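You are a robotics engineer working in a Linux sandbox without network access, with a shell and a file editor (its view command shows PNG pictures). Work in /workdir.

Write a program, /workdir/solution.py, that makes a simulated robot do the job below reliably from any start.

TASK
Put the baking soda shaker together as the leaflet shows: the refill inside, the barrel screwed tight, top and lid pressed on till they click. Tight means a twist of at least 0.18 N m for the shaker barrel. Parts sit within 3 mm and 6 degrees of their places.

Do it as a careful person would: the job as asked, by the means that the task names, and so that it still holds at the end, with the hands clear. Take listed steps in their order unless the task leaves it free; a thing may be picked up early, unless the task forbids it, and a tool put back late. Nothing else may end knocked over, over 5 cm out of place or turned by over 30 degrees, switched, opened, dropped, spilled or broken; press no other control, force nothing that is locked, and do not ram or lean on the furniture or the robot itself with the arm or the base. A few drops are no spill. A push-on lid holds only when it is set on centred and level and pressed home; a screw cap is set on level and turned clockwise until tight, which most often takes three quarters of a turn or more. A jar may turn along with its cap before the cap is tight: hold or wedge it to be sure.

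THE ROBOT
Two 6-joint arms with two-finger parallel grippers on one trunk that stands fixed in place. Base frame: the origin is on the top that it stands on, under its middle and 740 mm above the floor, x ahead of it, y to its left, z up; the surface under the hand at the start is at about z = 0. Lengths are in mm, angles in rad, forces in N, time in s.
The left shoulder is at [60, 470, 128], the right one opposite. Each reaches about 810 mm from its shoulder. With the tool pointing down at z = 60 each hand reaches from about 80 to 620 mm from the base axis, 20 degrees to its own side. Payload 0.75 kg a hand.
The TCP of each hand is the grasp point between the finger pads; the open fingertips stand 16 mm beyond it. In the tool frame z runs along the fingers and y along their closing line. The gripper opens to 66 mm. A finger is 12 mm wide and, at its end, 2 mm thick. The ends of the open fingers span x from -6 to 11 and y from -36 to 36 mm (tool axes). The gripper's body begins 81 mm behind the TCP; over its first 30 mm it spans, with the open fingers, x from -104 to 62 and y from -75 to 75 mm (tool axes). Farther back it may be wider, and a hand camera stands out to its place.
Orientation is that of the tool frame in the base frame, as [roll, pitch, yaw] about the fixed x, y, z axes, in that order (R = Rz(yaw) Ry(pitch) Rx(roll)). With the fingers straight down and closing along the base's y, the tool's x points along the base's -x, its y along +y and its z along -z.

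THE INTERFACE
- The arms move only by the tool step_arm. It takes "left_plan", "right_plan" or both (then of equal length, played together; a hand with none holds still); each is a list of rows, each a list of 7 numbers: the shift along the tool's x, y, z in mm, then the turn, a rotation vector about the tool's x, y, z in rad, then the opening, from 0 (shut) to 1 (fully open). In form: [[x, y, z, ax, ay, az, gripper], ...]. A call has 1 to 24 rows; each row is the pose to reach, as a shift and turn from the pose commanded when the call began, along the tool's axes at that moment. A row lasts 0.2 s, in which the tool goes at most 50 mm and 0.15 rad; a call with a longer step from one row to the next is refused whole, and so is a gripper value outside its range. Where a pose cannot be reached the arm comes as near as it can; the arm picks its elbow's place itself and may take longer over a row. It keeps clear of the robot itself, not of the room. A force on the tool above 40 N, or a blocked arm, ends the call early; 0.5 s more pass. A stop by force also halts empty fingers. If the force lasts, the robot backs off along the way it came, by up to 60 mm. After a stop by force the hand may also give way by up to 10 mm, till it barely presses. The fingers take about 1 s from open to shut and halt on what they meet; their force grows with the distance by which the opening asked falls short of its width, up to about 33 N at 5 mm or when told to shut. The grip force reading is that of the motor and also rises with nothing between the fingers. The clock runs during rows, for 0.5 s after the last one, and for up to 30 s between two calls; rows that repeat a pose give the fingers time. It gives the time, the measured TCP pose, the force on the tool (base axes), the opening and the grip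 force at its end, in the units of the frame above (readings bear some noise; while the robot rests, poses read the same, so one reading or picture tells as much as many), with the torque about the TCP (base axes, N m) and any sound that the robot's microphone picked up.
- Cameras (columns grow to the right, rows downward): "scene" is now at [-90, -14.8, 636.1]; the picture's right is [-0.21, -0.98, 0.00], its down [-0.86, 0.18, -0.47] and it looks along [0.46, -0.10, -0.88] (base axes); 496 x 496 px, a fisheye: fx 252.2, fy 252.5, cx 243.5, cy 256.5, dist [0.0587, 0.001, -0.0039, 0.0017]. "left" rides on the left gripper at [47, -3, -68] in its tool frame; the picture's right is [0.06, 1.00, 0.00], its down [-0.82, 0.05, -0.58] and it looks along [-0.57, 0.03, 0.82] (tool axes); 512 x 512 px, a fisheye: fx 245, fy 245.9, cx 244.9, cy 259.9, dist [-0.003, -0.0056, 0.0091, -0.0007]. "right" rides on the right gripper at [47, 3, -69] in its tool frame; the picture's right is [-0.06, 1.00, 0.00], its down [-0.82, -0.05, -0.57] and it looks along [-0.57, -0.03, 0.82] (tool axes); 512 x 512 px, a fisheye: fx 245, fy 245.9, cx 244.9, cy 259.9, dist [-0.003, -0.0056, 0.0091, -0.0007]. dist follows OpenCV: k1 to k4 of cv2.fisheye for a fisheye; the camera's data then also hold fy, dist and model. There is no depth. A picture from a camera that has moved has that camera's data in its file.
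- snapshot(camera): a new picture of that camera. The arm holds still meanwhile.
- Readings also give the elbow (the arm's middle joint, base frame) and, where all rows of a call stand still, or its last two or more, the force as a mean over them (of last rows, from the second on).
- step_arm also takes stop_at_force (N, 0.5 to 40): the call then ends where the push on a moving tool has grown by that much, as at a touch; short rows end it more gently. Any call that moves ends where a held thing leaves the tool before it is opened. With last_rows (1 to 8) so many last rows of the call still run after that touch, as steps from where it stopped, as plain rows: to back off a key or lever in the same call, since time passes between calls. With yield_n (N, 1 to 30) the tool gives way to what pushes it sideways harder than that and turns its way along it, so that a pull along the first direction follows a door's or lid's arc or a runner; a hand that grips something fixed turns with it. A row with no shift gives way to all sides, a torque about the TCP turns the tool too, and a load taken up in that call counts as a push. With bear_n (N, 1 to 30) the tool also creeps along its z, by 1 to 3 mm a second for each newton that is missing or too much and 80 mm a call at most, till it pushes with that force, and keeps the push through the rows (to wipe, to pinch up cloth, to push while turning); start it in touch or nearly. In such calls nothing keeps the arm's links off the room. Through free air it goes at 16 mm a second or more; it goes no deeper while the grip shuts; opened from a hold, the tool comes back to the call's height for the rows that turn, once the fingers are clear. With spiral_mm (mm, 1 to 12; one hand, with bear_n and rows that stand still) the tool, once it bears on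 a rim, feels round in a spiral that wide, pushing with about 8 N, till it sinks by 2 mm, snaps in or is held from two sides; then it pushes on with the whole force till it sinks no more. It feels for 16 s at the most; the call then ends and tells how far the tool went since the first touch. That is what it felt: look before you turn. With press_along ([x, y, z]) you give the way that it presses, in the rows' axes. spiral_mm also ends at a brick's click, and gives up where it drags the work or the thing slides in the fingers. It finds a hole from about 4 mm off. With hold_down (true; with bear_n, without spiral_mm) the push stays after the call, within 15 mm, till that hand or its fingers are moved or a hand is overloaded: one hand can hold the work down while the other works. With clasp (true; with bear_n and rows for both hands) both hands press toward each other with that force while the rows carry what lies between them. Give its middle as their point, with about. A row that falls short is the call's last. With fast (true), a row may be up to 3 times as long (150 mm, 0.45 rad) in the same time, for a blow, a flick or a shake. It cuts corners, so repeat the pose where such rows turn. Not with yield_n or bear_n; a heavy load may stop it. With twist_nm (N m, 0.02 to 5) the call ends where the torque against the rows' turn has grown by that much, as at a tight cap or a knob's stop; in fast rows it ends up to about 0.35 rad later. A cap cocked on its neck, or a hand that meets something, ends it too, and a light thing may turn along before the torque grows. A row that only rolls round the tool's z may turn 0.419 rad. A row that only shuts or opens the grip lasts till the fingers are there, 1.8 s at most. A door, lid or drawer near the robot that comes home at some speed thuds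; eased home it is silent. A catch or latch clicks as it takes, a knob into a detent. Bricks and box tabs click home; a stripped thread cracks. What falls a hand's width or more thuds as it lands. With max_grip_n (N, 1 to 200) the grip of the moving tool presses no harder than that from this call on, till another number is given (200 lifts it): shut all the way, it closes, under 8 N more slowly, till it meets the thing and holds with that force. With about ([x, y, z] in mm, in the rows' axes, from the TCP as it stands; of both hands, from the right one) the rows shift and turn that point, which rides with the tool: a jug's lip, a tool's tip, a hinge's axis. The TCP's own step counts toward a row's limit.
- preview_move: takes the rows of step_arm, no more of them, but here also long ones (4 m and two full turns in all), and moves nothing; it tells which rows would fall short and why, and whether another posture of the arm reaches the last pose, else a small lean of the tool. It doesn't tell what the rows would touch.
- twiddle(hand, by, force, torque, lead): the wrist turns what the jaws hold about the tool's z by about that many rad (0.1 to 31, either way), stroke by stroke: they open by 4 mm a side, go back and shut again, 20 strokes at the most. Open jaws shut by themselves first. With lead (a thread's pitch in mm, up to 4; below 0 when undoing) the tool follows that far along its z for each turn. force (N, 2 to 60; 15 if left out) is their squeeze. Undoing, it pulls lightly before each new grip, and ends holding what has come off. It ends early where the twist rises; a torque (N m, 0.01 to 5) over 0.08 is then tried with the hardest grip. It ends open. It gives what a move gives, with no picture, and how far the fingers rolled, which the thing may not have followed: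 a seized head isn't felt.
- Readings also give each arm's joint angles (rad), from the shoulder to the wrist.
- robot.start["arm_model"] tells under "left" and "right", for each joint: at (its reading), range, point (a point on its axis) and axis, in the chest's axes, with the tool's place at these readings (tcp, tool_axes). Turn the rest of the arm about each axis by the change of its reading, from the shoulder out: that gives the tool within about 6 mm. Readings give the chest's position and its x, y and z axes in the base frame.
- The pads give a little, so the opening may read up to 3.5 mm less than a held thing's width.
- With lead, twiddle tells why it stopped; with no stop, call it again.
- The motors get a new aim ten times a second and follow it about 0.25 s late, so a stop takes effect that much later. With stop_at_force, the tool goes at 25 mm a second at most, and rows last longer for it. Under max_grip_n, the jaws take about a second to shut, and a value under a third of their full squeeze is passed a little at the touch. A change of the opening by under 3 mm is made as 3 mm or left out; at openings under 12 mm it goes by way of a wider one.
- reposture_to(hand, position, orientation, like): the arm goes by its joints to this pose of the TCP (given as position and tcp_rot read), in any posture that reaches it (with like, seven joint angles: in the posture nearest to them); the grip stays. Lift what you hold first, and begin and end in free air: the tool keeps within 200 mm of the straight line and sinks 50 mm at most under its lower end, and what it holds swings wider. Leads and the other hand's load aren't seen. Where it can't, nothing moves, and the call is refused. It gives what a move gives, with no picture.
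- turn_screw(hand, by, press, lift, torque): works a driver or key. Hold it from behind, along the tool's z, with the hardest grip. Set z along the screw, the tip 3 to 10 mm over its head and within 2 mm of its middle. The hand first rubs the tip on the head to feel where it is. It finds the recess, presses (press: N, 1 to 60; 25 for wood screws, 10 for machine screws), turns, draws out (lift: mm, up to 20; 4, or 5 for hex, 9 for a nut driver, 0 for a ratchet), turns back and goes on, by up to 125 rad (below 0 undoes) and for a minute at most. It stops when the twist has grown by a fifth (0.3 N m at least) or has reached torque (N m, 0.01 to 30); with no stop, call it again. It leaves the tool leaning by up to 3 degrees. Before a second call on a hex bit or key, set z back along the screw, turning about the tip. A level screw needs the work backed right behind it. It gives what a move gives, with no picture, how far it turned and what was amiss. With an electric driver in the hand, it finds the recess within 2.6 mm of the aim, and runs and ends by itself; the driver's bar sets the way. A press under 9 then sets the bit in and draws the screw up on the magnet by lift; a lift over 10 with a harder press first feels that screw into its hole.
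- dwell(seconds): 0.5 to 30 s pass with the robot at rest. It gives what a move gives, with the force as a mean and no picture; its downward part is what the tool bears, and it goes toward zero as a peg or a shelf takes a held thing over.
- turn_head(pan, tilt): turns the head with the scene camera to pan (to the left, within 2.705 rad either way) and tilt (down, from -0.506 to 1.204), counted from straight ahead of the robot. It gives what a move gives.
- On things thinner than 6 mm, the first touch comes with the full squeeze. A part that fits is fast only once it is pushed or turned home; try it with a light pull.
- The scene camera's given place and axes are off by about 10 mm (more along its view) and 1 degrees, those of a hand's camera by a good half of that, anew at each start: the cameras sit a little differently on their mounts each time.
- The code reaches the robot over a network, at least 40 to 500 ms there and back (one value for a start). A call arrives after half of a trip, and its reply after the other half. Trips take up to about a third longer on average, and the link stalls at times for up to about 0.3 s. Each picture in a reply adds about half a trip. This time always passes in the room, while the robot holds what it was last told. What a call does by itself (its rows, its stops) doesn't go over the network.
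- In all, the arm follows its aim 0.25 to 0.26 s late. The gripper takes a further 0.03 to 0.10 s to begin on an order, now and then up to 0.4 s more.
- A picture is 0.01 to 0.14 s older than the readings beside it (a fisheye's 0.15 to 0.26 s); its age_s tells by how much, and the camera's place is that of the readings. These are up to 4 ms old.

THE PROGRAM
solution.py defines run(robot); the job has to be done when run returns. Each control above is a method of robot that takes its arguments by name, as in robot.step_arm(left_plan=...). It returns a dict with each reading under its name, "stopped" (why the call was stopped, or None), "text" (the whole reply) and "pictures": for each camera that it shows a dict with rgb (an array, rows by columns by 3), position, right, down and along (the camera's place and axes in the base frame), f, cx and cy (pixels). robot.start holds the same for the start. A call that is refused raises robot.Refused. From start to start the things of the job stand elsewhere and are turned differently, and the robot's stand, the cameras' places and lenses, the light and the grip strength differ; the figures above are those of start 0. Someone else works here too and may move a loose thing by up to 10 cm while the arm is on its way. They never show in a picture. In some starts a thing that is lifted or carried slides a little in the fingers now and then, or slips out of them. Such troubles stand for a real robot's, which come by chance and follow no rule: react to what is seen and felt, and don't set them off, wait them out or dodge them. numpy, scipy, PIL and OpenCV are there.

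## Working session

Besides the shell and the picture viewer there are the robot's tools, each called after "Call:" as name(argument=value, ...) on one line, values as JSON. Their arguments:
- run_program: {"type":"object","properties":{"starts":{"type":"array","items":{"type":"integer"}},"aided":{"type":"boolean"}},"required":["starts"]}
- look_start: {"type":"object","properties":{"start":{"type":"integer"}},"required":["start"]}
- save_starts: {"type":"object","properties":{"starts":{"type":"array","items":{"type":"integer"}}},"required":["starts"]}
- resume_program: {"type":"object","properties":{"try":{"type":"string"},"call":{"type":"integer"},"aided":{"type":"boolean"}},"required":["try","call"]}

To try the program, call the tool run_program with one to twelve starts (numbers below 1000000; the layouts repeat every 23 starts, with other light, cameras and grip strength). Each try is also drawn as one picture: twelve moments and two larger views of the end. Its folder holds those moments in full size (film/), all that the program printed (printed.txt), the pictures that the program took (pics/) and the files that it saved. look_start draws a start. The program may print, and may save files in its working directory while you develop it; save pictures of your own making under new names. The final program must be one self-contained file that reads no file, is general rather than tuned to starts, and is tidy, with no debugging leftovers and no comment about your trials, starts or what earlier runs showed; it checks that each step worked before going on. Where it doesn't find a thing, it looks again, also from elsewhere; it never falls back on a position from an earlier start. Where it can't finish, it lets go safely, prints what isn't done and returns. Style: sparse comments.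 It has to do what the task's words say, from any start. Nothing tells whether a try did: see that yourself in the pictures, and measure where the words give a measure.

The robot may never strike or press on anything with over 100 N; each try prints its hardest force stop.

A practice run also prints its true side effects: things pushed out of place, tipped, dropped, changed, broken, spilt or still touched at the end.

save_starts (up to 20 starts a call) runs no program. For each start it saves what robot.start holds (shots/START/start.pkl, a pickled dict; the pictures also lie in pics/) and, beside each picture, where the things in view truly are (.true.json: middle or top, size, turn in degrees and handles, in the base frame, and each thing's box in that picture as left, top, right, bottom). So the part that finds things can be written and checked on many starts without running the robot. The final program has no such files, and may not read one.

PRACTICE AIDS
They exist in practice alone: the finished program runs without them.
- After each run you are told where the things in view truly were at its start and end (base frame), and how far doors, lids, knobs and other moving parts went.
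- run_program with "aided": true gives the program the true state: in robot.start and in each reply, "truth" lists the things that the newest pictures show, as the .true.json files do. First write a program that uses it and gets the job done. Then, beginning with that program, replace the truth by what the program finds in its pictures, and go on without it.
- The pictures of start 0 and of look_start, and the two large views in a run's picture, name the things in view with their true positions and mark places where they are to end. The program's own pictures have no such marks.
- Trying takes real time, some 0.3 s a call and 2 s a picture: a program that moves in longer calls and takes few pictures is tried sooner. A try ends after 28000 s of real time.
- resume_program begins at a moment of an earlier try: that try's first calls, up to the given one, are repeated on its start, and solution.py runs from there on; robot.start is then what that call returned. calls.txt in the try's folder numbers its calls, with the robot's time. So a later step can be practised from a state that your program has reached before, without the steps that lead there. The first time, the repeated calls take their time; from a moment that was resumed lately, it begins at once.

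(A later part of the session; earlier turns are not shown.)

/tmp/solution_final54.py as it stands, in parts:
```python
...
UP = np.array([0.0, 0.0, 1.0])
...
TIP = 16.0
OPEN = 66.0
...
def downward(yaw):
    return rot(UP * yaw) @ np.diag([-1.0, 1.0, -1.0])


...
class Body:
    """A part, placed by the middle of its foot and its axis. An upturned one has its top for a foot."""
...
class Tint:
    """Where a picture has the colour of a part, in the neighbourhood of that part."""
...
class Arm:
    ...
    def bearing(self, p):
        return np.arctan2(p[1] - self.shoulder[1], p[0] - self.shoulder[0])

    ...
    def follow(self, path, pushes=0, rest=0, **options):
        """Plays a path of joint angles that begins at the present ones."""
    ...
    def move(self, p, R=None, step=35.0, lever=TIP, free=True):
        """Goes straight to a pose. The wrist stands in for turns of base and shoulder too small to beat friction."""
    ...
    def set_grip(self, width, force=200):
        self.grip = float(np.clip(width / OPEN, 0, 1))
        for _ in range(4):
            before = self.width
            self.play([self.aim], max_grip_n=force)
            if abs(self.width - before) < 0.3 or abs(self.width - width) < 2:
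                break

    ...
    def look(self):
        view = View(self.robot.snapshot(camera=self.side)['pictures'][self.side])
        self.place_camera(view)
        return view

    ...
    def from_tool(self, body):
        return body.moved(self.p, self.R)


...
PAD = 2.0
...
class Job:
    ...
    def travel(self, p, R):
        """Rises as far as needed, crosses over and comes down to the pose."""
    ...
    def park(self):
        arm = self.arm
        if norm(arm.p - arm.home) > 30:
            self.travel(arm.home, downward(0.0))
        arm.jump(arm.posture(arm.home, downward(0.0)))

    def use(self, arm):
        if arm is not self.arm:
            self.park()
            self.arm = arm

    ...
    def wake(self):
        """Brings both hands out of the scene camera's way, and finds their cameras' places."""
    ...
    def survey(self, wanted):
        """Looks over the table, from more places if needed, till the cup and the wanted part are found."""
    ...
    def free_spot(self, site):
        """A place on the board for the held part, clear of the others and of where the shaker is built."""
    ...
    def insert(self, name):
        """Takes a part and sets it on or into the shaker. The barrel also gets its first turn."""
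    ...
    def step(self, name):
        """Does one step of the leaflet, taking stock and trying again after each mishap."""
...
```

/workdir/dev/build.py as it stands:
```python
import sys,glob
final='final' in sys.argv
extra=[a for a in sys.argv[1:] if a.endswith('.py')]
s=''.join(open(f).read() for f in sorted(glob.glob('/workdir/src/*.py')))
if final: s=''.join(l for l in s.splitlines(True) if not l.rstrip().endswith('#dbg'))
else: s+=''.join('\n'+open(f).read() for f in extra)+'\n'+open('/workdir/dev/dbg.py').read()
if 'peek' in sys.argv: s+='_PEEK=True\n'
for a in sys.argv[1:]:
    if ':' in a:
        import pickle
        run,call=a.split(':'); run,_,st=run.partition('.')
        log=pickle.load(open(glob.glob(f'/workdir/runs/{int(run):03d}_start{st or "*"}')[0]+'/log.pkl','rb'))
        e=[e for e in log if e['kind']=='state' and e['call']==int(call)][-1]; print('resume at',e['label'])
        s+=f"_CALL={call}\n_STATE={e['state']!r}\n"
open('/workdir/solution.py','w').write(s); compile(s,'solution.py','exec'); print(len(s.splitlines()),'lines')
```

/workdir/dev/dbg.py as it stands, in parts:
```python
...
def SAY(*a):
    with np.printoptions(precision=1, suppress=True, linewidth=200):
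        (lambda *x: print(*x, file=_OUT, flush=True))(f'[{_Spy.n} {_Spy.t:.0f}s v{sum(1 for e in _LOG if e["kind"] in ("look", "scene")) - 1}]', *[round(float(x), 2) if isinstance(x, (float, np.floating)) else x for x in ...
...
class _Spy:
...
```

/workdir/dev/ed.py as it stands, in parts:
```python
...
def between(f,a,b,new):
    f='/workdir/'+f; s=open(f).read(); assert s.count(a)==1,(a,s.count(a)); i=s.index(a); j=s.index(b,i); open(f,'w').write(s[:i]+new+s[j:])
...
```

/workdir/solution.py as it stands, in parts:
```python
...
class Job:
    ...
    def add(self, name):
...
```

```bash
cd /workdir && cat dev/pics.py dev/dbg.py dev/ed.py; ls runs/056_start1144; ls runs/056_start1144/pics | tail -40; sed -n 135,200p runs/056_start1144/calls.txt; cat src/a_geom.py
```

```text
import sys,glob,cv2,os,numpy as np
run,st=sys.argv[1].split('.'); d=f'/workdir/runs/{int(run):03d}_start{st}/pics'
a,b=int(sys.argv[2]),int(sys.argv[3]); S=int(sys.argv[4]) if len(sys.argv)>4 else 320
fs=[f for f in sorted(glob.glob(d+'/*.png')) if a<=int(os.path.basename(f)[:3])<=b]
ims=[]
for f in fs:
    im=cv2.resize(cv2.imread(f),(S,S),interpolation=cv2.INTER_AREA); im=(255*(im/255.)**0.8).astype(np.uint8); cv2.putText(im,os.path.basename(f)[:-4],(4,16),0,0.55,(0,255,255),2); ims.append(im)
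c=1600//S; r=(len(ims)+c-1)//c; M=np.zeros((r*S,c*S,3),np.uint8)
for i,im in enumerate(ims): M[i//c*S:(i//c+1)*S,i%c*S:(i%c+1)*S]=im
cv2.imwrite(sys.argv[5] if len(sys.argv)>5 else '/tmp/a.png',M); print(len(ims))
import pickle as _pickle, traceback as _tb, time as _time, zlib as _zlib
_LOG = []
_OUT = open('say.txt', 'w')
def TRACE(kind, **k):
    if 'view' in k:
        v = k.pop('view')
        if kind in ('look', 'scene'):
            v.index = sum(1 for e in _LOG if e['kind'] in ('look', 'scene'))
            k['pic'] = dict(png=cv2.imencode('.png', v.rgb)[1], f=v.focal[0], fy=v.focal[1], cx=v.centre[0], cy=v.centre[1], dist=v.dist, position=v.eye, right=v.R[:, 0], down=v.R[:, 1], along=v.R[:, 2])
        k['index'] = getattr(v, 'index', None)
    for key, x in list(k.items()):
        if isinstance(x, (list, tuple)) and x and isinstance(x[0], Body): k[key] = [(b.name, b.foot, b.axis, b.upturned) for b in x]
    _LOG.append(dict(kind=kind, call=_Spy.n, **k))
def SAY(*a):
    with np.printoptions(precision=1, suppress=True, linewidth=200):
        (lambda *x: print(*x, file=_OUT, flush=True))(f'[{_Spy.n} {_Spy.t:.0f}s v{sum(1 for e in _LOG if e["kind"] in ("look", "scene")) - 1}]', *[round(float(x), 2) if isinstance(x, (float, np.floating)) else x for x in a])
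def _plain(x):
    if isinstance(x, (Body, Board, Arm, Job)): return ('OBJ', type(x).__name__, {k: _plain(v) for k, v in x.__dict__.items() if k not in ('robot', 'reply')})
    if isinstance(x, View): return None
    if isinstance(x, dict): return {k: _plain(v) for k, v in x.items()}
    if isinstance(x, list): return [_plain(v) for v in x]
    return x
def _revive(x, robot):
    if isinstance(x, tuple) and len(x) == 3 and isinstance(x[0], str) and x[0] == 'OBJ':
        o = object.__new__(globals()[x[1]]); o.__dict__.update({k: _revive(v, robot) for k, v in x[2].items()})
        if x[1] in ('Arm', 'Job'): o.robot = robot; o.reply = robot.start
        if x[1] == 'Job': o.arm = [a for a in o.arms if a.side == o.arm.side][0]
        return o
    if isinstance(x, dict): return {k: _revive(v, robot) for k, v in x.items()}
    if isinstance(x, list): return [_revive(v, robot) for v in x]
    return x
def CHECK(job, label):
    SAY('CHECK', label)
    _LOG.append(dict(kind='state', call=_Spy.n, label=label, state=_pickle.dumps((_plain(job), dict(_Spy.truth)))))
def PEEK():
    if globals().get('_PEEK'): _Spy.me.snapshot(camera='scene')
    return ''
def RESUME(robot, job, todo):
    _Spy.me = robot
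    if '_STATE' not in globals(): return job, todo
    state, truth = _pickle.loads(_STATE)
    _Spy.truth.update({**truth, **_Spy.truth}); _Spy.n = _CALL
    old = _revive(state, robot)
    for a, b in zip(job.arms, old.arms): b.__dict__.update({**a.__dict__, **b.__dict__})
    old.__dict__.update({**job.__dict__, **old.__dict__})
    return old, ORDER[old.count:]
NAMES={'shaker cup':'cup','baking soda refill':'refill','shaker seal':'seal','grip band':'band','lump sieve':'sieve','shaker barrel':'barrel','sprinkler top':'top','shaker lid':'lid','shaker board':'board','shaker leaflet':'leaflet'}
LONG={b:a for a,b in NAMES.items()}
def TRUE(n):
    t = _Spy.truth.get(LONG[n])
    return f"T({t['centre'][0]:.0f},{t['centre'][1]:.0f},{t['centre'][2]:.0f} t{t['tilt']} y{t['yaw']:.0f})" if t else ''
def REL(n):
    a, b = _Spy.truth.get(LONG[n]), _Spy.truth.get(LONG['cup'])
    return f"R({a['centre'][0]-b['centre'][0]:.0f},{a['centre'][1]-b['centre'][1]:.0f},{a['centre'][2]-b['centre'][2]+29-SHAPES[n].height/2:.1f} t{a['tilt']})" if a and b else ''
class _Spy:
    truth = {}
    n = 0; t = 0
    def __init__(s, robot): s._r = robot; s.start = robot.start; s.Refused = robot.Refused; s._truth(robot.start)
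    def _truth(s, r):
        for t in r.get('truth') or []: s.truth[t['name']] = t
    def __getattr__(s, name):
        f = getattr(s._r, name)
        def call(**k):
            r = f(**k); _Spy.n += 1; _Spy.t = r.get('time_s', _Spy.t); s._truth(r)
            extra = [l for l in r['text'].split('\n') if not l.startswith(('time_s', 'left_', 'right_', 'chest', 'head', 'left joints', 'right joints', 'taken', 'stops so far', 'hardest press'))]
            if extra or r['stopped']: SAY('  <', name, extra or r['stopped'])
            _LOG.append(dict(kind='call', call=_Spy.n, name=name, args=k, reply={a: b for a, b in r.items() if a not in ('pictures', 'text')}))
            return r
        return call
_run = run
def run(robot):
    _Spy.truth.clear(); _LOG.clear(); _Spy.n = 0
    t0 = _time.time(); c0 = _time.process_time()
    try: _run(_Spy(robot))
    except Exception: SAY(_tb.format_exc()); print(_tb.format_exc()[-300:])
    finally:
        _pickle.dump(_LOG, open('log.pkl', 'wb')); print('real', round(_time.time() - t0), 'cpu', round(_time.process_time() - c0))
def sub(f,a,b,n=1):
    f='/workdir/'+f; s=open(f).read(); assert s.count(a)==n,(f,a,s.count(a)); open(f,'w').write(s.replace(a,b))
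def between(f,a,b,new):
    f='/workdir/'+f; s=open(f).read(); assert s.count(a)==1,(a,s.count(a)); i=s.index(a); j=s.index(b,i); open(f,'w').write(s[:i]+new+s[j:])
g,v,c,d,e='src/a_geom.py','src/b_view.py','src/c_arm.py','src/d_scene.py','src/e_job.py'
calls.txt
film
film.png
pics
printed.txt
solution.py
249_left.json
249_left.png
255_right.json
255_right.png
258_right.json
258_right.png
263_scene.json
263_scene.png
265_scene.json
265_scene.png
267_scene.json
267_scene.png
271_left.json
271_left.png
277_right.json
277_right.png
280_right.json
280_right.png
285_scene.json
285_scene.png
287_scene.json
287_scene.png
289_scene.json
289_scene.png
293_left.json
293_left.png
299_right.json
299_right.png
301_right.json
301_right.png
307_scene.json
307_scene.png
309_scene.json
309_scene.png
311_scene.json
311_scene.png
315_left.json
315_left.png
321_right.json
321_right.png
135 174.8 s step_arm
136 176.2 s step_arm
137 177.0 s step_arm
138 178.0 s step_arm
139 179.3 s step_arm
140 179.4 s snapshot
141 180.5 s step_arm
142 180.6 s snapshot
143 181.7 s step_arm
144 181.8 s snapshot
145 182.9 s step_arm
146 182.9 s snapshot
147 184.2 s step_arm
148 185.8 s step_arm
149 187.4 s step_arm
150 189.0 s step_arm
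151 190.6 s step_arm
152 192.3 s step_arm
153 193.9 s step_arm
154 195.3 s step_arm
155 196.3 s step_arm
156 197.9 s step_arm
157 198.8 s step_arm
158 200.0 s step_arm
159 201.0 s step_arm
160 201.1 s snapshot
161 205.6 s step_arm
162 206.3 s step_arm
163 206.4 s snapshot
164 208.0 s step_arm
165 208.7 s step_arm
166 208.8 s snapshot
167 212.4 s step_arm
168 213.2 s step_arm
169 213.9 s reposture_to
170 215.0 s turn_head
171 215.1 s snapshot
172 218.8 s turn_head
173 218.8 s snapshot
174 222.4 s turn_head
175 222.5 s snapshot
176 226.6 s step_arm
177 227.3 s step_arm
178 227.4 s snapshot
179 231.4 s step_arm
180 232.2 s step_arm
181 233.0 s reposture_to
182 235.6 s step_arm
183 236.5 s step_arm
184 236.6 s snapshot
185 238.9 s step_arm
186 239.0 s snapshot
187 242.1 s step_arm
188 242.9 s step_arm
189 243.7 s reposture_to
190 245.2 s turn_head
191 245.3 s snapshot
192 248.5 s turn_head
193 248.6 s snapshot
194 252.0 s turn_head
195 252.1 s snapshot
196 254.3 s reposture_to
197 256.9 s step_arm
198 257.7 s step_arm
199 257.7 s snapshot
200 261.7 s step_arm
"""Assembles the baking soda shaker: cup, refill, seal, barrel, band, sieve, top, lid."""
from contextlib import suppress
from dataclasses import dataclass, replace
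from functools import cache, partial
from itertools import product

import cv2
import numpy as np
from scipy.optimize import least_squares
from scipy.spatial.transform import Rotation

UP = np.array([0.0, 0.0, 1.0])
BOARD_SIZE = np.array([410.0, 800.0])
BOARD_TOP = 9.0
TIP = 16.0
OPEN = 66.0


def rot(w):
    return Rotation.from_rotvec(w).as_matrix()


def rotvec(R):
    return Rotation.from_matrix(R).as_rotvec()


def norm(v):
    return np.linalg.norm(v, axis=-1)


def unit(v):
    return v / (np.linalg.norm(v, axis=-1, keepdims=True) + 1e-12)


def across(v, axis):
    return v - (v @ axis)[..., None] * axis


def angle(a, b):
    return np.degrees(np.arctan2(norm(np.cross(a, b)), a @ b))


def swing(a, b):
    return rot(unit(np.cross(a, b)) * np.radians(angle(a, b)))


def downward(yaw):
    return rot(UP * yaw) @ np.diag([-1.0, 1.0, -1.0])


@dataclass(frozen=True)
class Shape:
    """A round part: tubes (inner radius, outer radius, z from, z to), edges (radius, z, weight), height of its seat."""
    tubes: tuple
    rings: tuple
    seat: float

    @property
    def height(self):
        return max(t[3] for t in self.tubes)

    @property
    def radius(self):
        return max(t[1] for t in self.tubes)

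    def mirrored(self):
        tubes = tuple((inner, outer, self.height - z1, self.height - z0) for inner, outer, z0, z1 in self.tubes[::-1])
        return Shape(tubes, tuple((r, self.height - z, w) for r, z, w in self.rings), self.seat)


SHAPES = {
    'cup': Shape(((0, 29.4, 0, 4), (23.5, 29.4, 4, 39.7), (23.5, 25.3, 39.7, 57.8)),
                 ((29.9, 0, 0.7), (29.9, 4.6, 0.5), (29.3, 39.7, 1), (25.4, 39.9, 0.6), (25.3, 57.8, 0.6),
                  (23.5, 57.8, 1.3)), 0.0),
    'refill': Shape(((0, 21.3, 0, 81.4),), ((21.3, 1.5, 0.6), (21.3, 81.4, 1)), 5.0),
    'seal': Shape(((26.9, 29.4, 0, 8),), ((29.3, 0.4, 1), (29.3, 7.6, 1), (27, 0.4, 0.8), (27, 7.6, 0.8)), 40.0),
    'barrel': Shape(((26.4, 29.6, 0, 12.7), (23.3, 26.3, 12.7, 58)),
                    ((29.6, 0, 0.8), (29.6, 12.7, 0.6), (26.5, 12.9, 0.7), (26.3, 58, 1), (23.3, 58, 1),
                     (23.3, 12.7, 0.6), (26.4, 0, 0.8)), 48.0),
    'band': Shape(((28, 29.9, 0, 28),), ((29.9, 0, 1), (29.9, 28, 1), (28, 0, 1), (28, 28, 0.6)), 60.7),
    'sieve': Shape(((18.7, 20.7, 0, 7.4), (18.7, 26.5, 7.4, 15), (0, 20, 14.4, 15)),
                   ((20.7, 0, 0.4), (26.5, 7.4, 0.5), (26.5, 15, 1), (18.9, 15, 0.7), (18.7, 0, 1), (22.1, 7.4, 0.6),
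                    (18.7, 14.4, 0.6)), 98.6),
    'top': Shape(((27.8, 29.7, 0, 22.3), (0, 29.7, 20.6, 22.3), (0, 20.8, 22.3, 31)),
                 ((29.7, 0, 0.8), (29.7, 22.3, 1), (20.8, 31, 0.6), (21, 22.5, 0.4), (27.8, 0, 1), (27.8, 20.6, 0.8)),
                 93.8),
    'lid': Shape(((22.3, 24.7, 0, 11.8), (0, 24.7, 9.8, 11.8)),
                 ((24.7, 0, 0.7), (24.7, 11.8, 1), (22.3, 0, 1), (22.3, 9.8, 0.8)), 117.5),
}
UPTURNED_SHAPES = {name: shape.mirrored() for name, shape in SHAPES.items()}
ORDER = list(SHAPES)
EITHER_END = ('refill', 'seal', 'band')


@dataclass(frozen=True)
class Hold:
    """Height of the gripped point on a part's axis, how far the fingertips reach beyond it, and the width there."""
    height: float
    depth: float
    width: float
    force: float = 200
    inside: bool = False

    @property
    def opening(self):
        return self.width - 10 if self.inside else OPEN

    @property
    def closing(self):
        return self.width + 3 if self.inside else 0

    def holds(self, width):
        return width < self.width + 2.2 if self.inside else abs(width - self.width) < 6


HOLDS = {'cup': Hold(52, 6, 50.6, 20), 'refill': Hold(72, 9, 42.7, 9), 'seal': Hold(8, 2.9, 45.9, inside=True),
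         'barrel': Hold(48, 10, 52.5), 'band': Hold(28, 4, 46, inside=True), 'sieve': Hold(11.5, 2.7, 53, 12),
         'top': Hold(15, 6, 59.6, 25), 'lid': Hold(7.5, 4, 49.6, 25)}
UPTURNED_HOLDS = {'cup': Hold(50, 6, 59.4, 20), 'refill': HOLDS['refill'], 'barrel': Hold(51, 5, 59.2, 20),
                  'band': Hold(20, 6, 59.8, 8), 'sieve': Hold(6, 2.7, 53, 12), 'top': Hold(22, 6, 59.6, 20),
                  'lid': Hold(7.5, 4, 49.6, 20)}


@dataclass(frozen=True)
class Body:
    """A part, placed by the middle of its foot and its axis. An upturned one has its top for a foot."""
    name: str
    foot: np.ndarray
    axis: np.ndarray
    upturned: bool = False

    @property
    def shape(self):
        return (UPTURNED_SHAPES if self.upturned else SHAPES)[self.name]

    @property
    def hold(self):
        return (UPTURNED_HOLDS if self.upturned else HOLDS)[self.name]

    @property
    def middle(self):
        return self.at(self.shape.height / 2)

    @property
    def top(self):
        return self.at(self.shape.height)

    def at(self, z):
        return self.foot + z * self.axis

    def moved(self, shift, R=np.eye(3), about=np.zeros(3)):
        return Body(self.name, about + R @ (self.foot - about) + shift, R @ self.axis, self.upturned)

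    def inverted(self):
        """The part turned end for end in its place."""
        return replace(self, upturned=not self.upturned)

    def from_other_end(self):
        return Body(self.name, self.top, -self.axis, not self.upturned)

    def cast(self, starts, rays, grow=0.0):
        """The multiple of each ray at which it meets the part, or infinity."""
        P = starts - self.foot
        z, dz = P @ self.axis, rays @ self.axis + 1e-9
        P, D = across(P, self.axis), across(rays, self.axis)
        square = (D * D).sum(-1) + 1e-12
        nearest = -(P * D).sum(-1) / square
        miss = (P * P).sum(-1) - square * nearest ** 2
        first = np.inf
        for inner, outer, z0, z1 in self.shape.tubes:
            t0, t1 = (z0 - grow - z) / dz, (z1 + grow - z) / dz
            wall, bore = (np.sqrt(np.maximum(r * r - miss, 0) / square) for r in (outer + grow, inner and inner - grow))
            t = np.maximum(np.maximum(np.minimum(t0, t1), 0), nearest - wall)
            t = np.where(abs(t - nearest) < bore, nearest + bore, t)
            first = np.minimum(first, np.where(t < np.minimum(np.maximum(t0, t1), nearest + wall), t, np.inf))
        return first

    def hides(self, points, eye, grow=-0.15):
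        return self.cast(points, eye - points, grow) < 1

    def outline(self, eye, count=90):
        """Points, tangents and weights of the edges that can be seen from eye."""
        side = across(eye - self.foot, self.axis) + 1e-6
        u, far = unit(side), norm(side)
        v = np.cross(self.axis, u)
        t = (np.arange(count) + 0.5)[:, None] * 2 * np.pi / count
        radial, tangent = np.cos(t) * u + np.sin(t) * v, np.cos(t) * v - np.sin(t) * u
        rows = [(self.at(z) + r * radial, tangent, np.full(count, w)) for r, z, w in self.shape.rings]
        for _, r, z0, z1 in self.shape.tubes:
            if far > 1.02 * r and z1 - z0 > 5.5:
                zs = np.arange(z0 + 1.5, z1 - 1, 180 / count)[:, None]
                weight = np.full(len(zs), np.clip(1.5 * far / norm(eye - self.middle), 0.3, 1))
                for sign in (1, -1):
                    rim = r * (u * r / far + sign * v * np.sqrt(1 - (r / far) ** 2))
                    rows.append((self.at(zs) + rim, np.tile(sign * self.axis, (len(zs), 1)), weight))
        points, tangents, weights = (np.concatenate(column) for column in zip(*rows))
        seen = ~self.hides(points, eye)
        return points[seen], tangents[seen], weights[seen]

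    def distance(self, points):
        P = points - self.middle
        side = norm(across(P, self.axis)) - self.shape.radius
        height = abs(P @ self.axis) - self.shape.height / 2
        return np.hypot(np.maximum(side, 0), np.maximum(height, 0)) + np.minimum(np.maximum(side, height), 0)

    def hull(self):
        u = unit(np.cross(self.axis, [0.6, 0.7, 0.3]))
        t = np.arange(12)[:, None] * np.pi / 6
        ring = self.shape.radius * (np.cos(t) * u + np.sin(t) * np.cross(self.axis, u))
        return np.concatenate([ring + self.foot, ring + self.middle, ring + self.top])


def stack_on(cup, count):
    return [Body(name, cup.at(SHAPES[name].seat), cup.axis) for name in ORDER[:count]]


@dataclass(frozen=True)
class Board:
    middle: np.ndarray
    yaw: float

    def margins(self, point):
        local = (point[..., :2] - self.middle) @ rot(UP * self.yaw)[:2, :2]
        return BOARD_SIZE / 2 - abs(local), np.sign(local)

    def inside(self, point):
        return self.margins(point)[0].min(-1)

    def outward(self, point):
        margins, signs = self.margins(point)
        return rot(UP * self.yaw)[:, margins.argmin()] * signs[margins.argmin()]

    def support(self, point):
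        return BOARD_TOP * (self.inside(point) > -10)

    def stand(self, name, point):
        return Body(name, np.r_[point[:2], self.support(point)], UP)

    def lean(self, name, point):
        """The part with its foot there, tilted over the board's edge."""
        radius = SHAPES[name].tubes[0][1]
        slope = BOARD_TOP / (radius + np.clip(-self.inside(point), 0, radius))
        return Body(name, np.r_[point[:2], radius * slope], unit(UP + slope * self.outward(point)))

    def bears(self, body):
        """Whether the part could rest like this, as far as its place is known."""
        radius, tilt = body.shape.tubes[0][1], angle(body.axis, UP)
        off = abs(self.inside(body.foot) + radius / 2) - radius / 2
        return tilt > 60 or (off < 6 if tilt > 5 else off > -6)

    def lay(self, name, point, yaw):
        shape, axis = SHAPES[name], rot(UP * yaw)[:, 0]
        return Body(name, np.r_[point[:2], self.support(point) + shape.radius] - axis * shape.height / 2, axis)
```

```bash
cd /workdir && ls runs/056_start1144/pics/*.png | awk -F/ '{print $NF}' | tr '\n' ' ' | head -c 1500; python3 dev/pics.py 56.1144 135 200 400
```

```text
000_left.png 000_right.png 000_scene.png 002_left.png 004_right.png 008_scene.png 012_left.png 014_left.png 017_left.png 020_left.png 024_left.png 028_left.png 040_scene.png 046_right.png 048_right.png 051_right.png 053_right.png 055_right.png 058_right.png 060_right.png 063_right.png 065_right.png 074_left.png 076_left.png 079_left.png 081_left.png 083_left.png 086_left.png 088_left.png 091_left.png 095_left.png 097_left.png 099_left.png 101_left.png 106_left.png 111_left.png 114_left.png 116_left.png 127_left.png 130_left.png 133_left.png 136_left.png 138_left.png 142_left.png 147_left.png 150_left.png 153_left.png 155_left.png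 157_left.png 164_left.png 166_left.png 168_left.png 170_left.png 186_left.png 189_left.png 192_left.png 198_scene.png 200_scene.png 202_scene.png 205_left.png 212_right.png 214_right.png 219_scene.png 221_scene.png 223_scene.png 227_left.png 234_right.png 236_right.png 241_scene.png 243_scene.png 245_scene.png 249_left.png 255_right.png 258_right.png 263_scene.png 265_scene.png 267_scene.png 271_left.png 277_right.png 280_right.png 285_scene.png 287_scene.png 289_scene.png 293_left.png 299_right.png 301_right.png 307_scene.png 309_scene.png 311_scene.png 315_left.png 321_right.png 17
```

View /tmp/a.png

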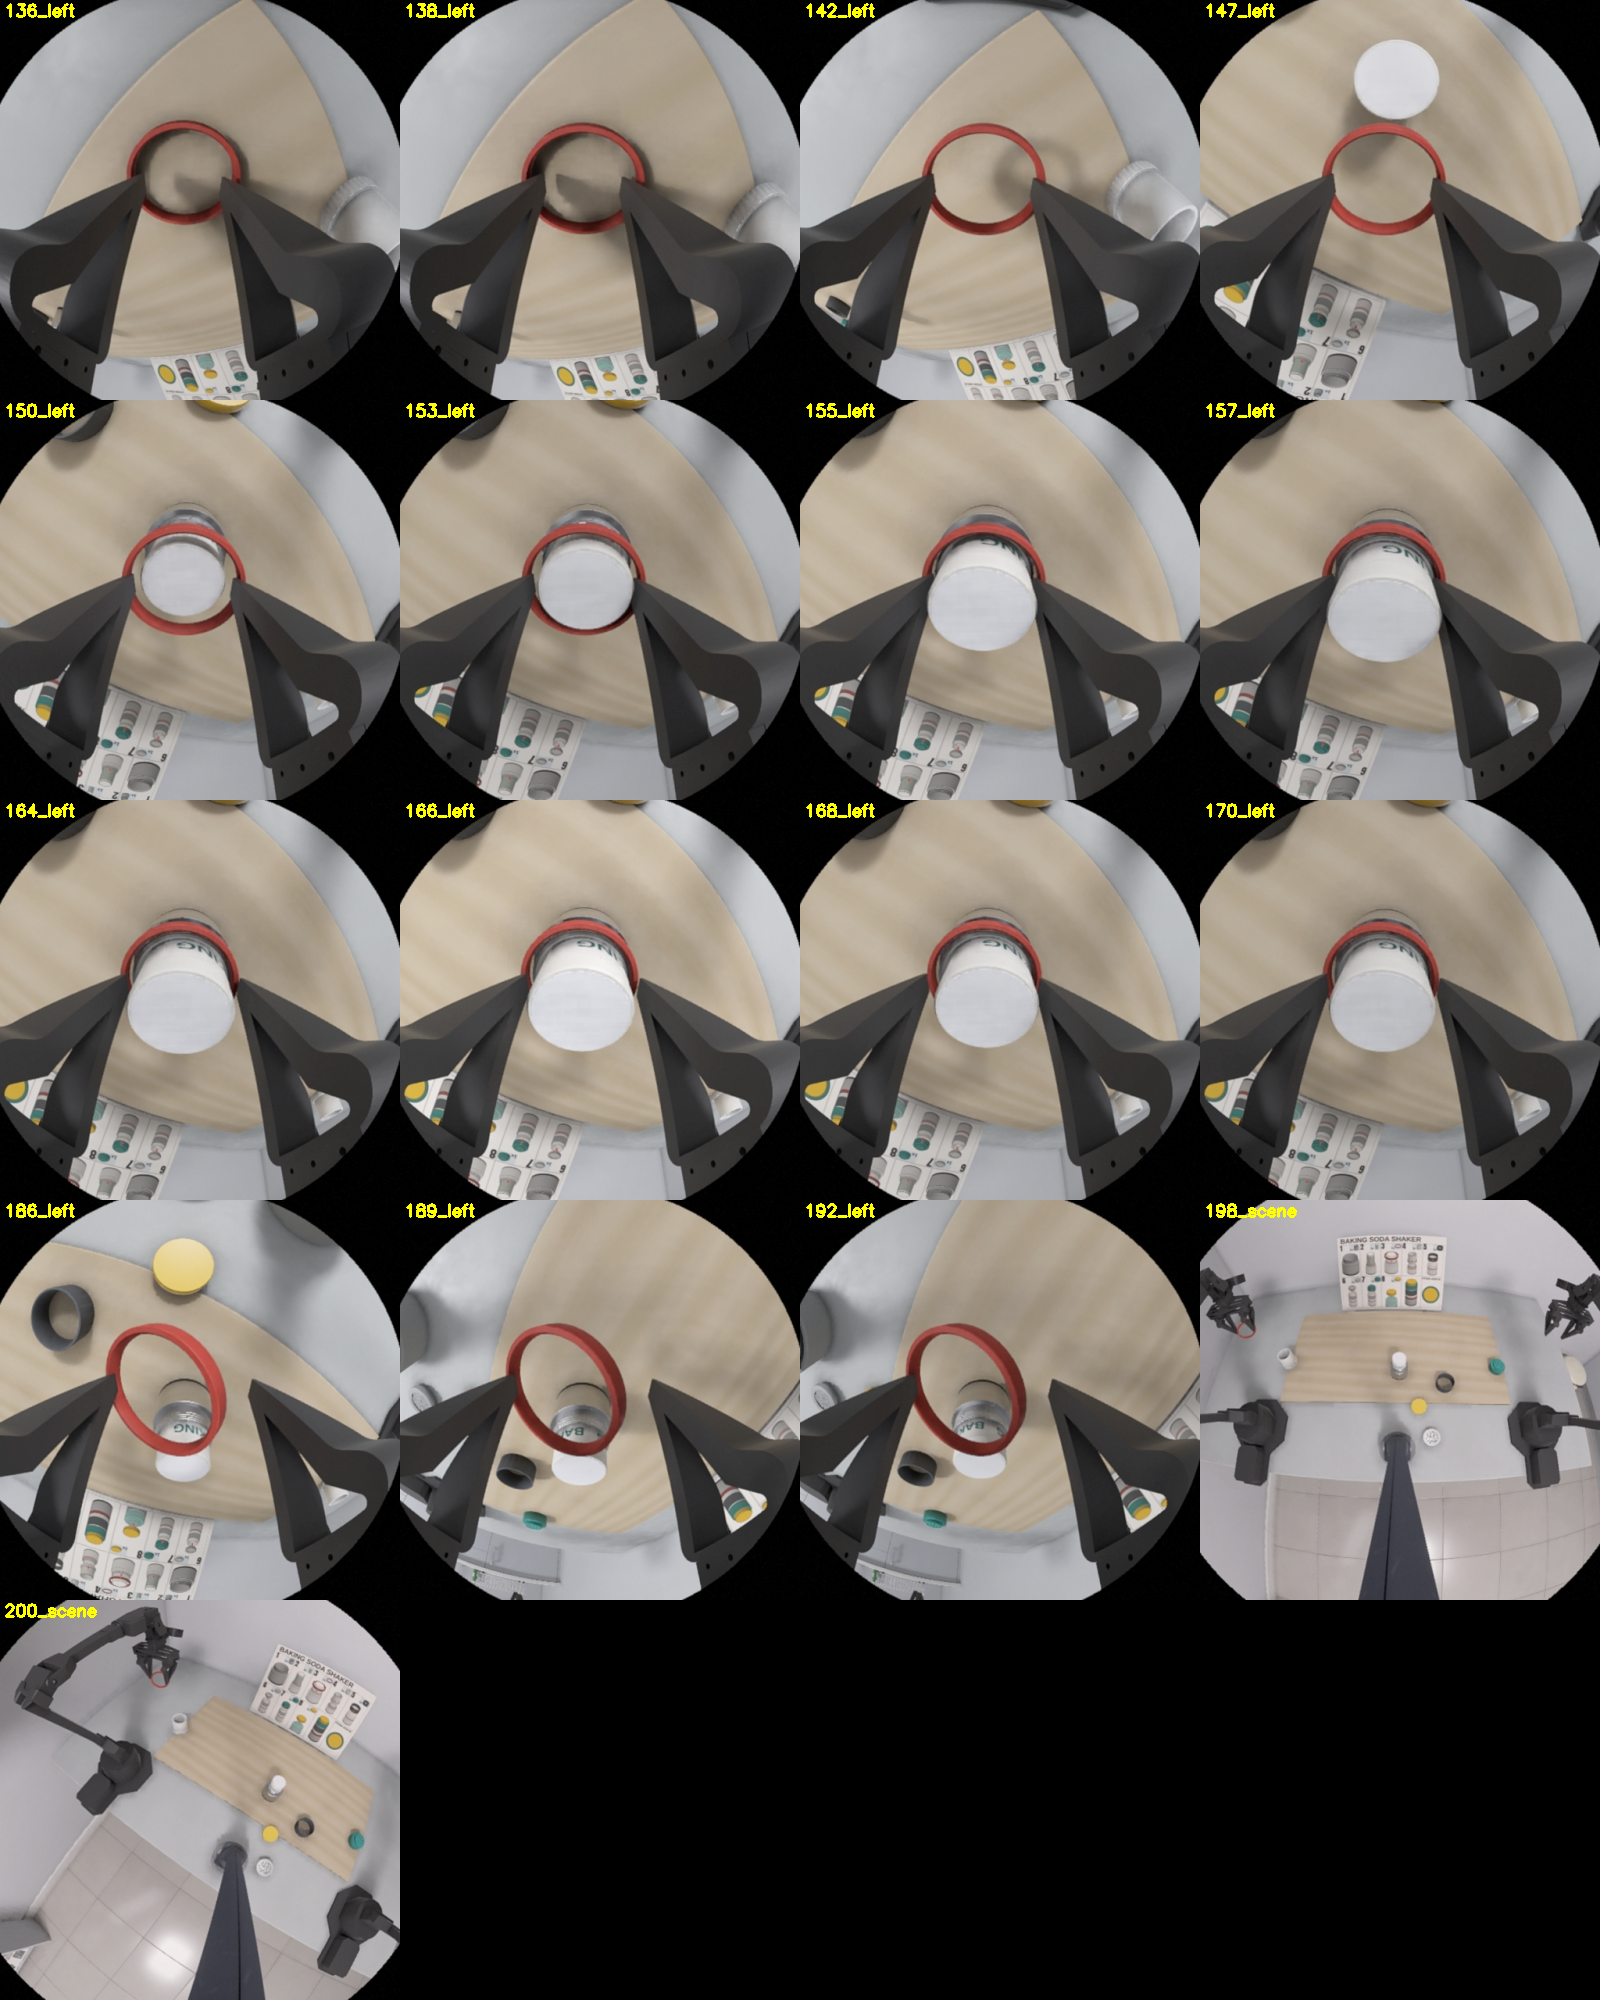

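```bash
cd /workdir && cat > /tmp/e1.py <<'EOF'
import sys; sys.path.insert(0,'/workdir/dev')
from ed import *
between(e,"    def wipe_off_seal(self):","    def step(self, name):",'''    def seal_clings(self):
        """Whether the parked hand sees so much red round a fingertip that the seal must hang on it."""
        self.park()
        view = self.arm.look()
        tips = [Body('seal', np.array([PAD, side * OPEN / 2, TIP]), -UP) for side in (1, -1)]
        reds = [(Tint(view, self.arm.from_tool(tip)).values > 0).sum() for tip in tips]
        SAY('  reds', self.arm.side, reds)  #dbg
        return max(reds) > 260

    def wipe(self, push):
        """Presses what clings to a finger on the board, and draws the finger off it."""
        arm = self.arm
        spot = self.free_spot(self.cup.foot) + TIP * UP
        R = downward(arm.bearing(spot))
        self.travel(spot + 150 * UP, R)
        arm.move(spot + 70 * UP, R)
        arm.set_grip(40)
        arm.move(spot + 5 * UP, R, step=5, free=False)
        SAY('  wiping', arm.p, arm.force, PEEK())  #dbg
        arm.follow([arm.q] * 4, np.linspace(0, push, 4)[1:])
        SAY('  wiping', arm.p, arm.force, PEEK())  #dbg
        arm.set_grip(20)
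        SAY('  wiping', arm.p, arm.force, PEEK())  #dbg
        arm.move(spot + 70 * UP, R, step=10, free=False)
        arm.set_grip(OPEN)

    def wipe_off_seal(self):
        for arm in self.arms:
            self.use(arm)
            for push in (4, 10, 16):
                if not self.seal_clings():
                    break
                self.wipe(push)

''')
EOF
python3 /tmp/e1.py
cat > dev/wipe.py <<'EOF'
def PEEK():
    return ''
def run(robot):
    job = Job(robot); _Spy.me = robot
    job.wake()
    job.count = 2
    job.survey('barrel')
    job.site = job.cup.foot
    job.wipe_off_seal()
    job.survey('seal')
EOF
sed -i '1,2d' dev/wipe.py
python3 dev/build.py dev/wipe.py && cat >> solution.py <<'EOF'
def PEEK():
    _Spy.me.snapshot(camera='left')
    return ''
EOF
cp /tmp/solution_final54.py dev/solution_final54.py
```

```text
1881 lines
```

Call:
resume_program(try="056_start1144", call=169, aided=true)

```text
start 1144: the program ran to its end; ended at 228 s after 14 calls; force stops 0; side effects: none; picture: runs/057_start1144/film.png
truly, at the start (base frame, mm): shaker cup middle [297.0, 128.0, 38.0], turned -170.0 degrees; baking soda refill middle [201.0, 96.0, 50.0], turned 71.0 degrees; shaker seal middle [207.0, 324.0, 13.0], turned 52.0 degrees; grip band middle [218.0, -153.0, 23.0], turned -114.0 degrees; lump sieve middle [40.0, -102.0, 8.0], turned -148.0 degrees; shaker barrel middle [311.0, 405.0, 38.0], turned 20.0 degrees; sprinkler top middle [293.0, -356.0, 25.0], turned 36.0 degrees; shaker lid middle [139.0, -66.0, 12.0], turned -157.0 degrees; shaker board middle [358.0, 10.0, 5.0], turned -90.0 degrees; shaker leaflet middle [677.0, 30.0, 133.0], turned -90.0 degrees
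truly, at the end (base frame, mm): shaker cup middle [262.0, -3.0, 38.0], turned -178.0 degrees; baking soda refill middle [262.0, -3.0, 55.0], turned -178.0 degrees; shaker seal middle [408.0, 322.0, 13.0], turned -124.0 degrees; grip band middle [218.0, -153.0, 23.0], turned -114.0 degrees; lump sieve middle [40.0, -102.0, 8.0], turned -148.0 degrees; shaker barrel middle [311.0, 405.0, 38.0], turned 20.0 degrees; sprinkler top middle [293.0, -356.0, 25.0], turned 36.0 degrees; shaker lid middle [139.0, -66.0, 12.0], turned -157.0 degrees; shaker board middle [358.0, 10.0, 5.0], turned -90.0 degrees; shaker leaflet middle [677.0, 30.0, 133.0], turned -90.0 degrees
^^^^^^^^^^^^^^^^^^^^^^^^^^^^^^^^^^^^^^^^^^^^^^^^^^^^^
  File "solution.py", line 677, in follow
    done = self.play(poses[1:] + poses[-1:] * rest, **options)
  File "solution.py", line 664, in play
    raise Dropped('it slipped out of the fingers')
<run_path>.Dropped: it slipped out of the fingers

real 21 cpu 3
```

```bash
cd /workdir && cat runs/057_start1144/say.txt; python3 dev/pics.py 57.1144 0 400 400
```

```text
[7 218s v0] survey cup[261.  -2.  38.]t0 T(262,-3,38 t0 y-178) barrel[313. 409.  38.]t0 T(311,405,38 t0 y20) band[ 219. -152.   23.]t0 T(218,-153,23 t0 y-114) sieve[  41. -102.    8.]t0 T(40,-102,8 t0 y-148) top[ 292. -357.   24.]t0 T(293,-356,25 t0 y36) lid[140. -66.  12.]t14 T(139,-66,12 t14 y-157)
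[9 221s v1]   reds left [np.int64(986), np.int64(1230)]
[9 221s v1] travel left [425. 355. 175.] room 95.74 z 231.2 5
[14 228s v1]   < step_arm ['stopped in row 2 (left hand): the held thing left the tool; the commanded pose is now the measured one']
[14 228s v1] Traceback (most recent call last):
  File "solution.py", line 1878, in run
    try: _run(_Spy(robot))
         ~~~~^^^^^^^^^^^^^
  File "solution.py", line 1802, in run
    job.wipe_off_seal()
    ~~~~~~~~~~~~~~~~~^^
  File "solution.py", line 1742, in wipe_off_seal
    self.wipe(push)
    ~~~~~~~~~^^^^^^
  File "solution.py", line 1727, in wipe
    arm.move(spot + 5 * UP, R, step=5, free=False)
    ~~~~~~~~^^^^^^^^^^^^^^^^^^^^^^^^^^^^^^^^^^^^^^
  File "solution.py", line 706, in move
    if not self.follow(path, rest=int(norm(p - self.p) > 10 * (len(path) - 1))):
           ~~~~~~~~~~~^^^^^^^^^^^^^^^^^^^^^^^^^^^^^^^^^^^^^^^^^^^^^^^^^^^^^^^^^
  File "solution.py", line 677, in follow
    done = self.play(poses[1:] + poses[-1:] * rest, **options)
  File "solution.py", line 664, in play
    raise Dropped('it slipped out of the fingers')
<run_path>.Dropped: it slipped out of the fingers

4
```

View /tmp/a.png

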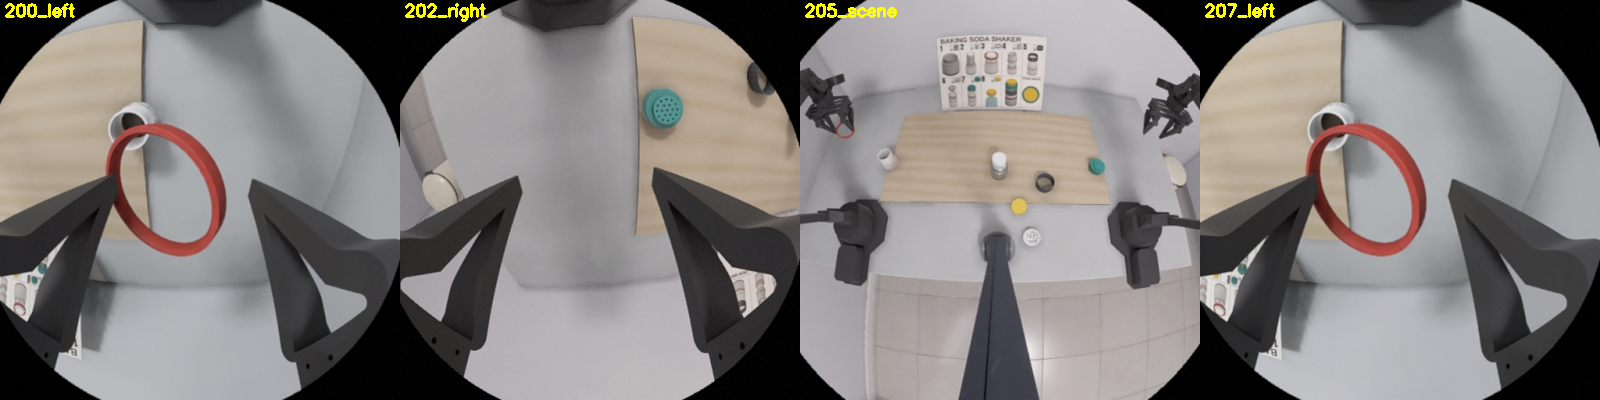

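```bash
cd /workdir && cat > /tmp/e2.py <<'EOF'
import sys; sys.path.insert(0,'/workdir/dev')
from ed import *
between(e,"    def wipe(self, push):","    def step(self, name):",'''    def wipe_off_seal(self):
        """If the seal clings to a finger, presses it on the board and draws the finger off it."""
        for arm, depth in product(self.arms, (0, 6, 12)):
            ...

''')
between(e,"    def wipe_off_seal(self):","    def step(self, name):",'''    def wipe(self, depth):
        """Presses the seal on the board, and draws the finger that it clings to off it."""
        arm, spot = self.arm, self.free_spot(self.cup.foot) + TIP * UP
        R = downward(arm.bearing(spot))
        self.fallen.add('seal')
        self.travel(spot + 150 * UP, R)
        arm.move(spot + 70 * UP, R)
        with suppress(Dropped):
            arm.move(spot + 15 * UP, R, step=5, free=False)
            SAY('  wiping', arm.p, arm.force, PEEK())  #dbg
            arm.set_grip(40)
            arm.move(spot - depth * UP, R, step=4, free=False)
            SAY('  wiping', arm.p, arm.force, PEEK())  #dbg
            arm.set_grip(20)
        SAY('  wiping', arm.p, arm.force, PEEK())  #dbg
        arm.move(spot + 70 * UP, R, step=10, free=False)
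        arm.set_grip(OPEN)

    def wipe_off_seal(self):
        for arm in self.arms:
            self.use(arm)
            for depth in (0, 6, 12):
                if not self.seal_clings():
                    break
                self.wipe(depth)

''')
EOF
python3 /tmp/e2.py
python3 dev/build.py dev/wipe.py && cat >> solution.py <<'EOF'
def PEEK():
    _Spy.me.snapshot(camera='left')
    return ''
EOF
```

```text
1882 lines
```

Call:
resume_program(try="056_start1144", call=169, aided=true)

```text
start 1144: the program ran to its end; ended at 258 s after 43 calls; force stops 0; side effects: none; picture: runs/058_start1144/film.png
truly, at the start (base frame, mm): shaker cup middle [297.0, 128.0, 38.0], turned -170.0 degrees; baking soda refill middle [201.0, 96.0, 50.0], turned 71.0 degrees; shaker seal middle [207.0, 324.0, 13.0], turned 52.0 degrees; grip band middle [218.0, -153.0, 23.0], turned -114.0 degrees; lump sieve middle [40.0, -102.0, 8.0], turned -148.0 degrees; shaker barrel middle [311.0, 405.0, 38.0], turned 20.0 degrees; sprinkler top middle [293.0, -356.0, 25.0], turned 36.0 degrees; shaker lid middle [139.0, -66.0, 12.0], turned -157.0 degrees; shaker board middle [358.0, 10.0, 5.0], turned -90.0 degrees; shaker leaflet middle [677.0, 30.0, 133.0], turned -90.0 degrees
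truly, at the end (base frame, mm): shaker cup middle [262.0, -3.0, 38.0], turned -178.0 degrees; baking soda refill middle [262.0, -3.0, 55.0], turned -178.0 degrees; shaker seal middle [429.0, 371.0, 13.0], turned 84.0 degrees; grip band middle [218.0, -153.0, 23.0], turned -114.0 degrees; lump sieve middle [40.0, -102.0, 8.0], turned -148.0 degrees; shaker barrel middle [311.0, 405.0, 38.0], turned 20.0 degrees; sprinkler top middle [293.0, -356.0, 25.0], turned 36.0 degrees; shaker lid middle [139.0, -66.0, 12.0], turned -157.0 degrees
real 55 cpu 5
```

```bash
cd /workdir && cat runs/058_start1144/say.txt; python3 dev/pics.py 58.1144 205 400 400
```

```text
[7 218s v0] survey cup[261.  -2.  38.]t0 T(262,-3,38 t0 y-178) barrel[313. 409.  38.]t0 T(311,405,38 t0 y20) band[ 219. -152.   23.]t0 T(218,-153,23 t0 y-114) sieve[  41. -102.    8.]t0 T(40,-102,8 t0 y-148) top[ 292. -357.   24.]t0 T(293,-356,25 t0 y36) lid[140. -66.  12.]t14 T(139,-66,12 t14 y-157)
[9 221s v1]   reds left [np.int64(986), np.int64(1229)]
[9 221s v1] travel left [425. 355. 175.] room 95.74 z 231.2 5
[14 228s v1]   wiping [425.1 355.   39.3] [ 1.9 -0.1  3.2] 
[16 231s v1]   < step_arm ['stopped in row 4 (left hand): the held thing left the tool; the commanded pose is now the measured one']
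[17 231s v1]   wiping [425.  354.1  31.4] [ 3.6 -0.9  1.9] 
[19 234s v1] travel left [300. 470. 230.] room 71.71 z 100.6 6
[23 238s v2]   reds left [np.int64(953), np.int64(1208)]
[23 238s v2] travel left [425. 355. 175.] room 93.89 z 231.0 5
[28 245s v2]   wiping [425.7 355.8  39.4] [ 2.  -0.5  5.1] 
[30 248s v2]   < step_arm ['stopped in row 1 (left hand): the held thing left the tool; the commanded pose is now the measured one']
[31 248s v2]   wiping [425.3 355.6  38.4] [ 2.9 -1.3  0.2] 
[33 251s v2] travel left [300. 470. 230.] room 70.67 z 99.7 6
[37 254s v3]   reds left [np.int64(0), np.int64(51)]
[40 256s v4]   reds right [np.int64(0), np.int64(0)]
[43 258s v5] survey cup[261.  -2.  38.]t0 T(262,-3,38 t0 y-178) seal[430. 372.  13.]t0 T(429,371,13 t0 y84) barrel[313. 409.  38.]t0 T(311,405,38 t0 y20) band[ 219. -152.   23.]t0 T(218,-153,23 t0 y-114) sieve[  41. -102.    8.]t0 T(40,-102,8 t0 y-148) top[ 292. -357.   24.]t0 T(293,-356,25 t0 y36) lid[140. -66.  12.]t14 T(139,-66,12 t14 y-157)
10
```

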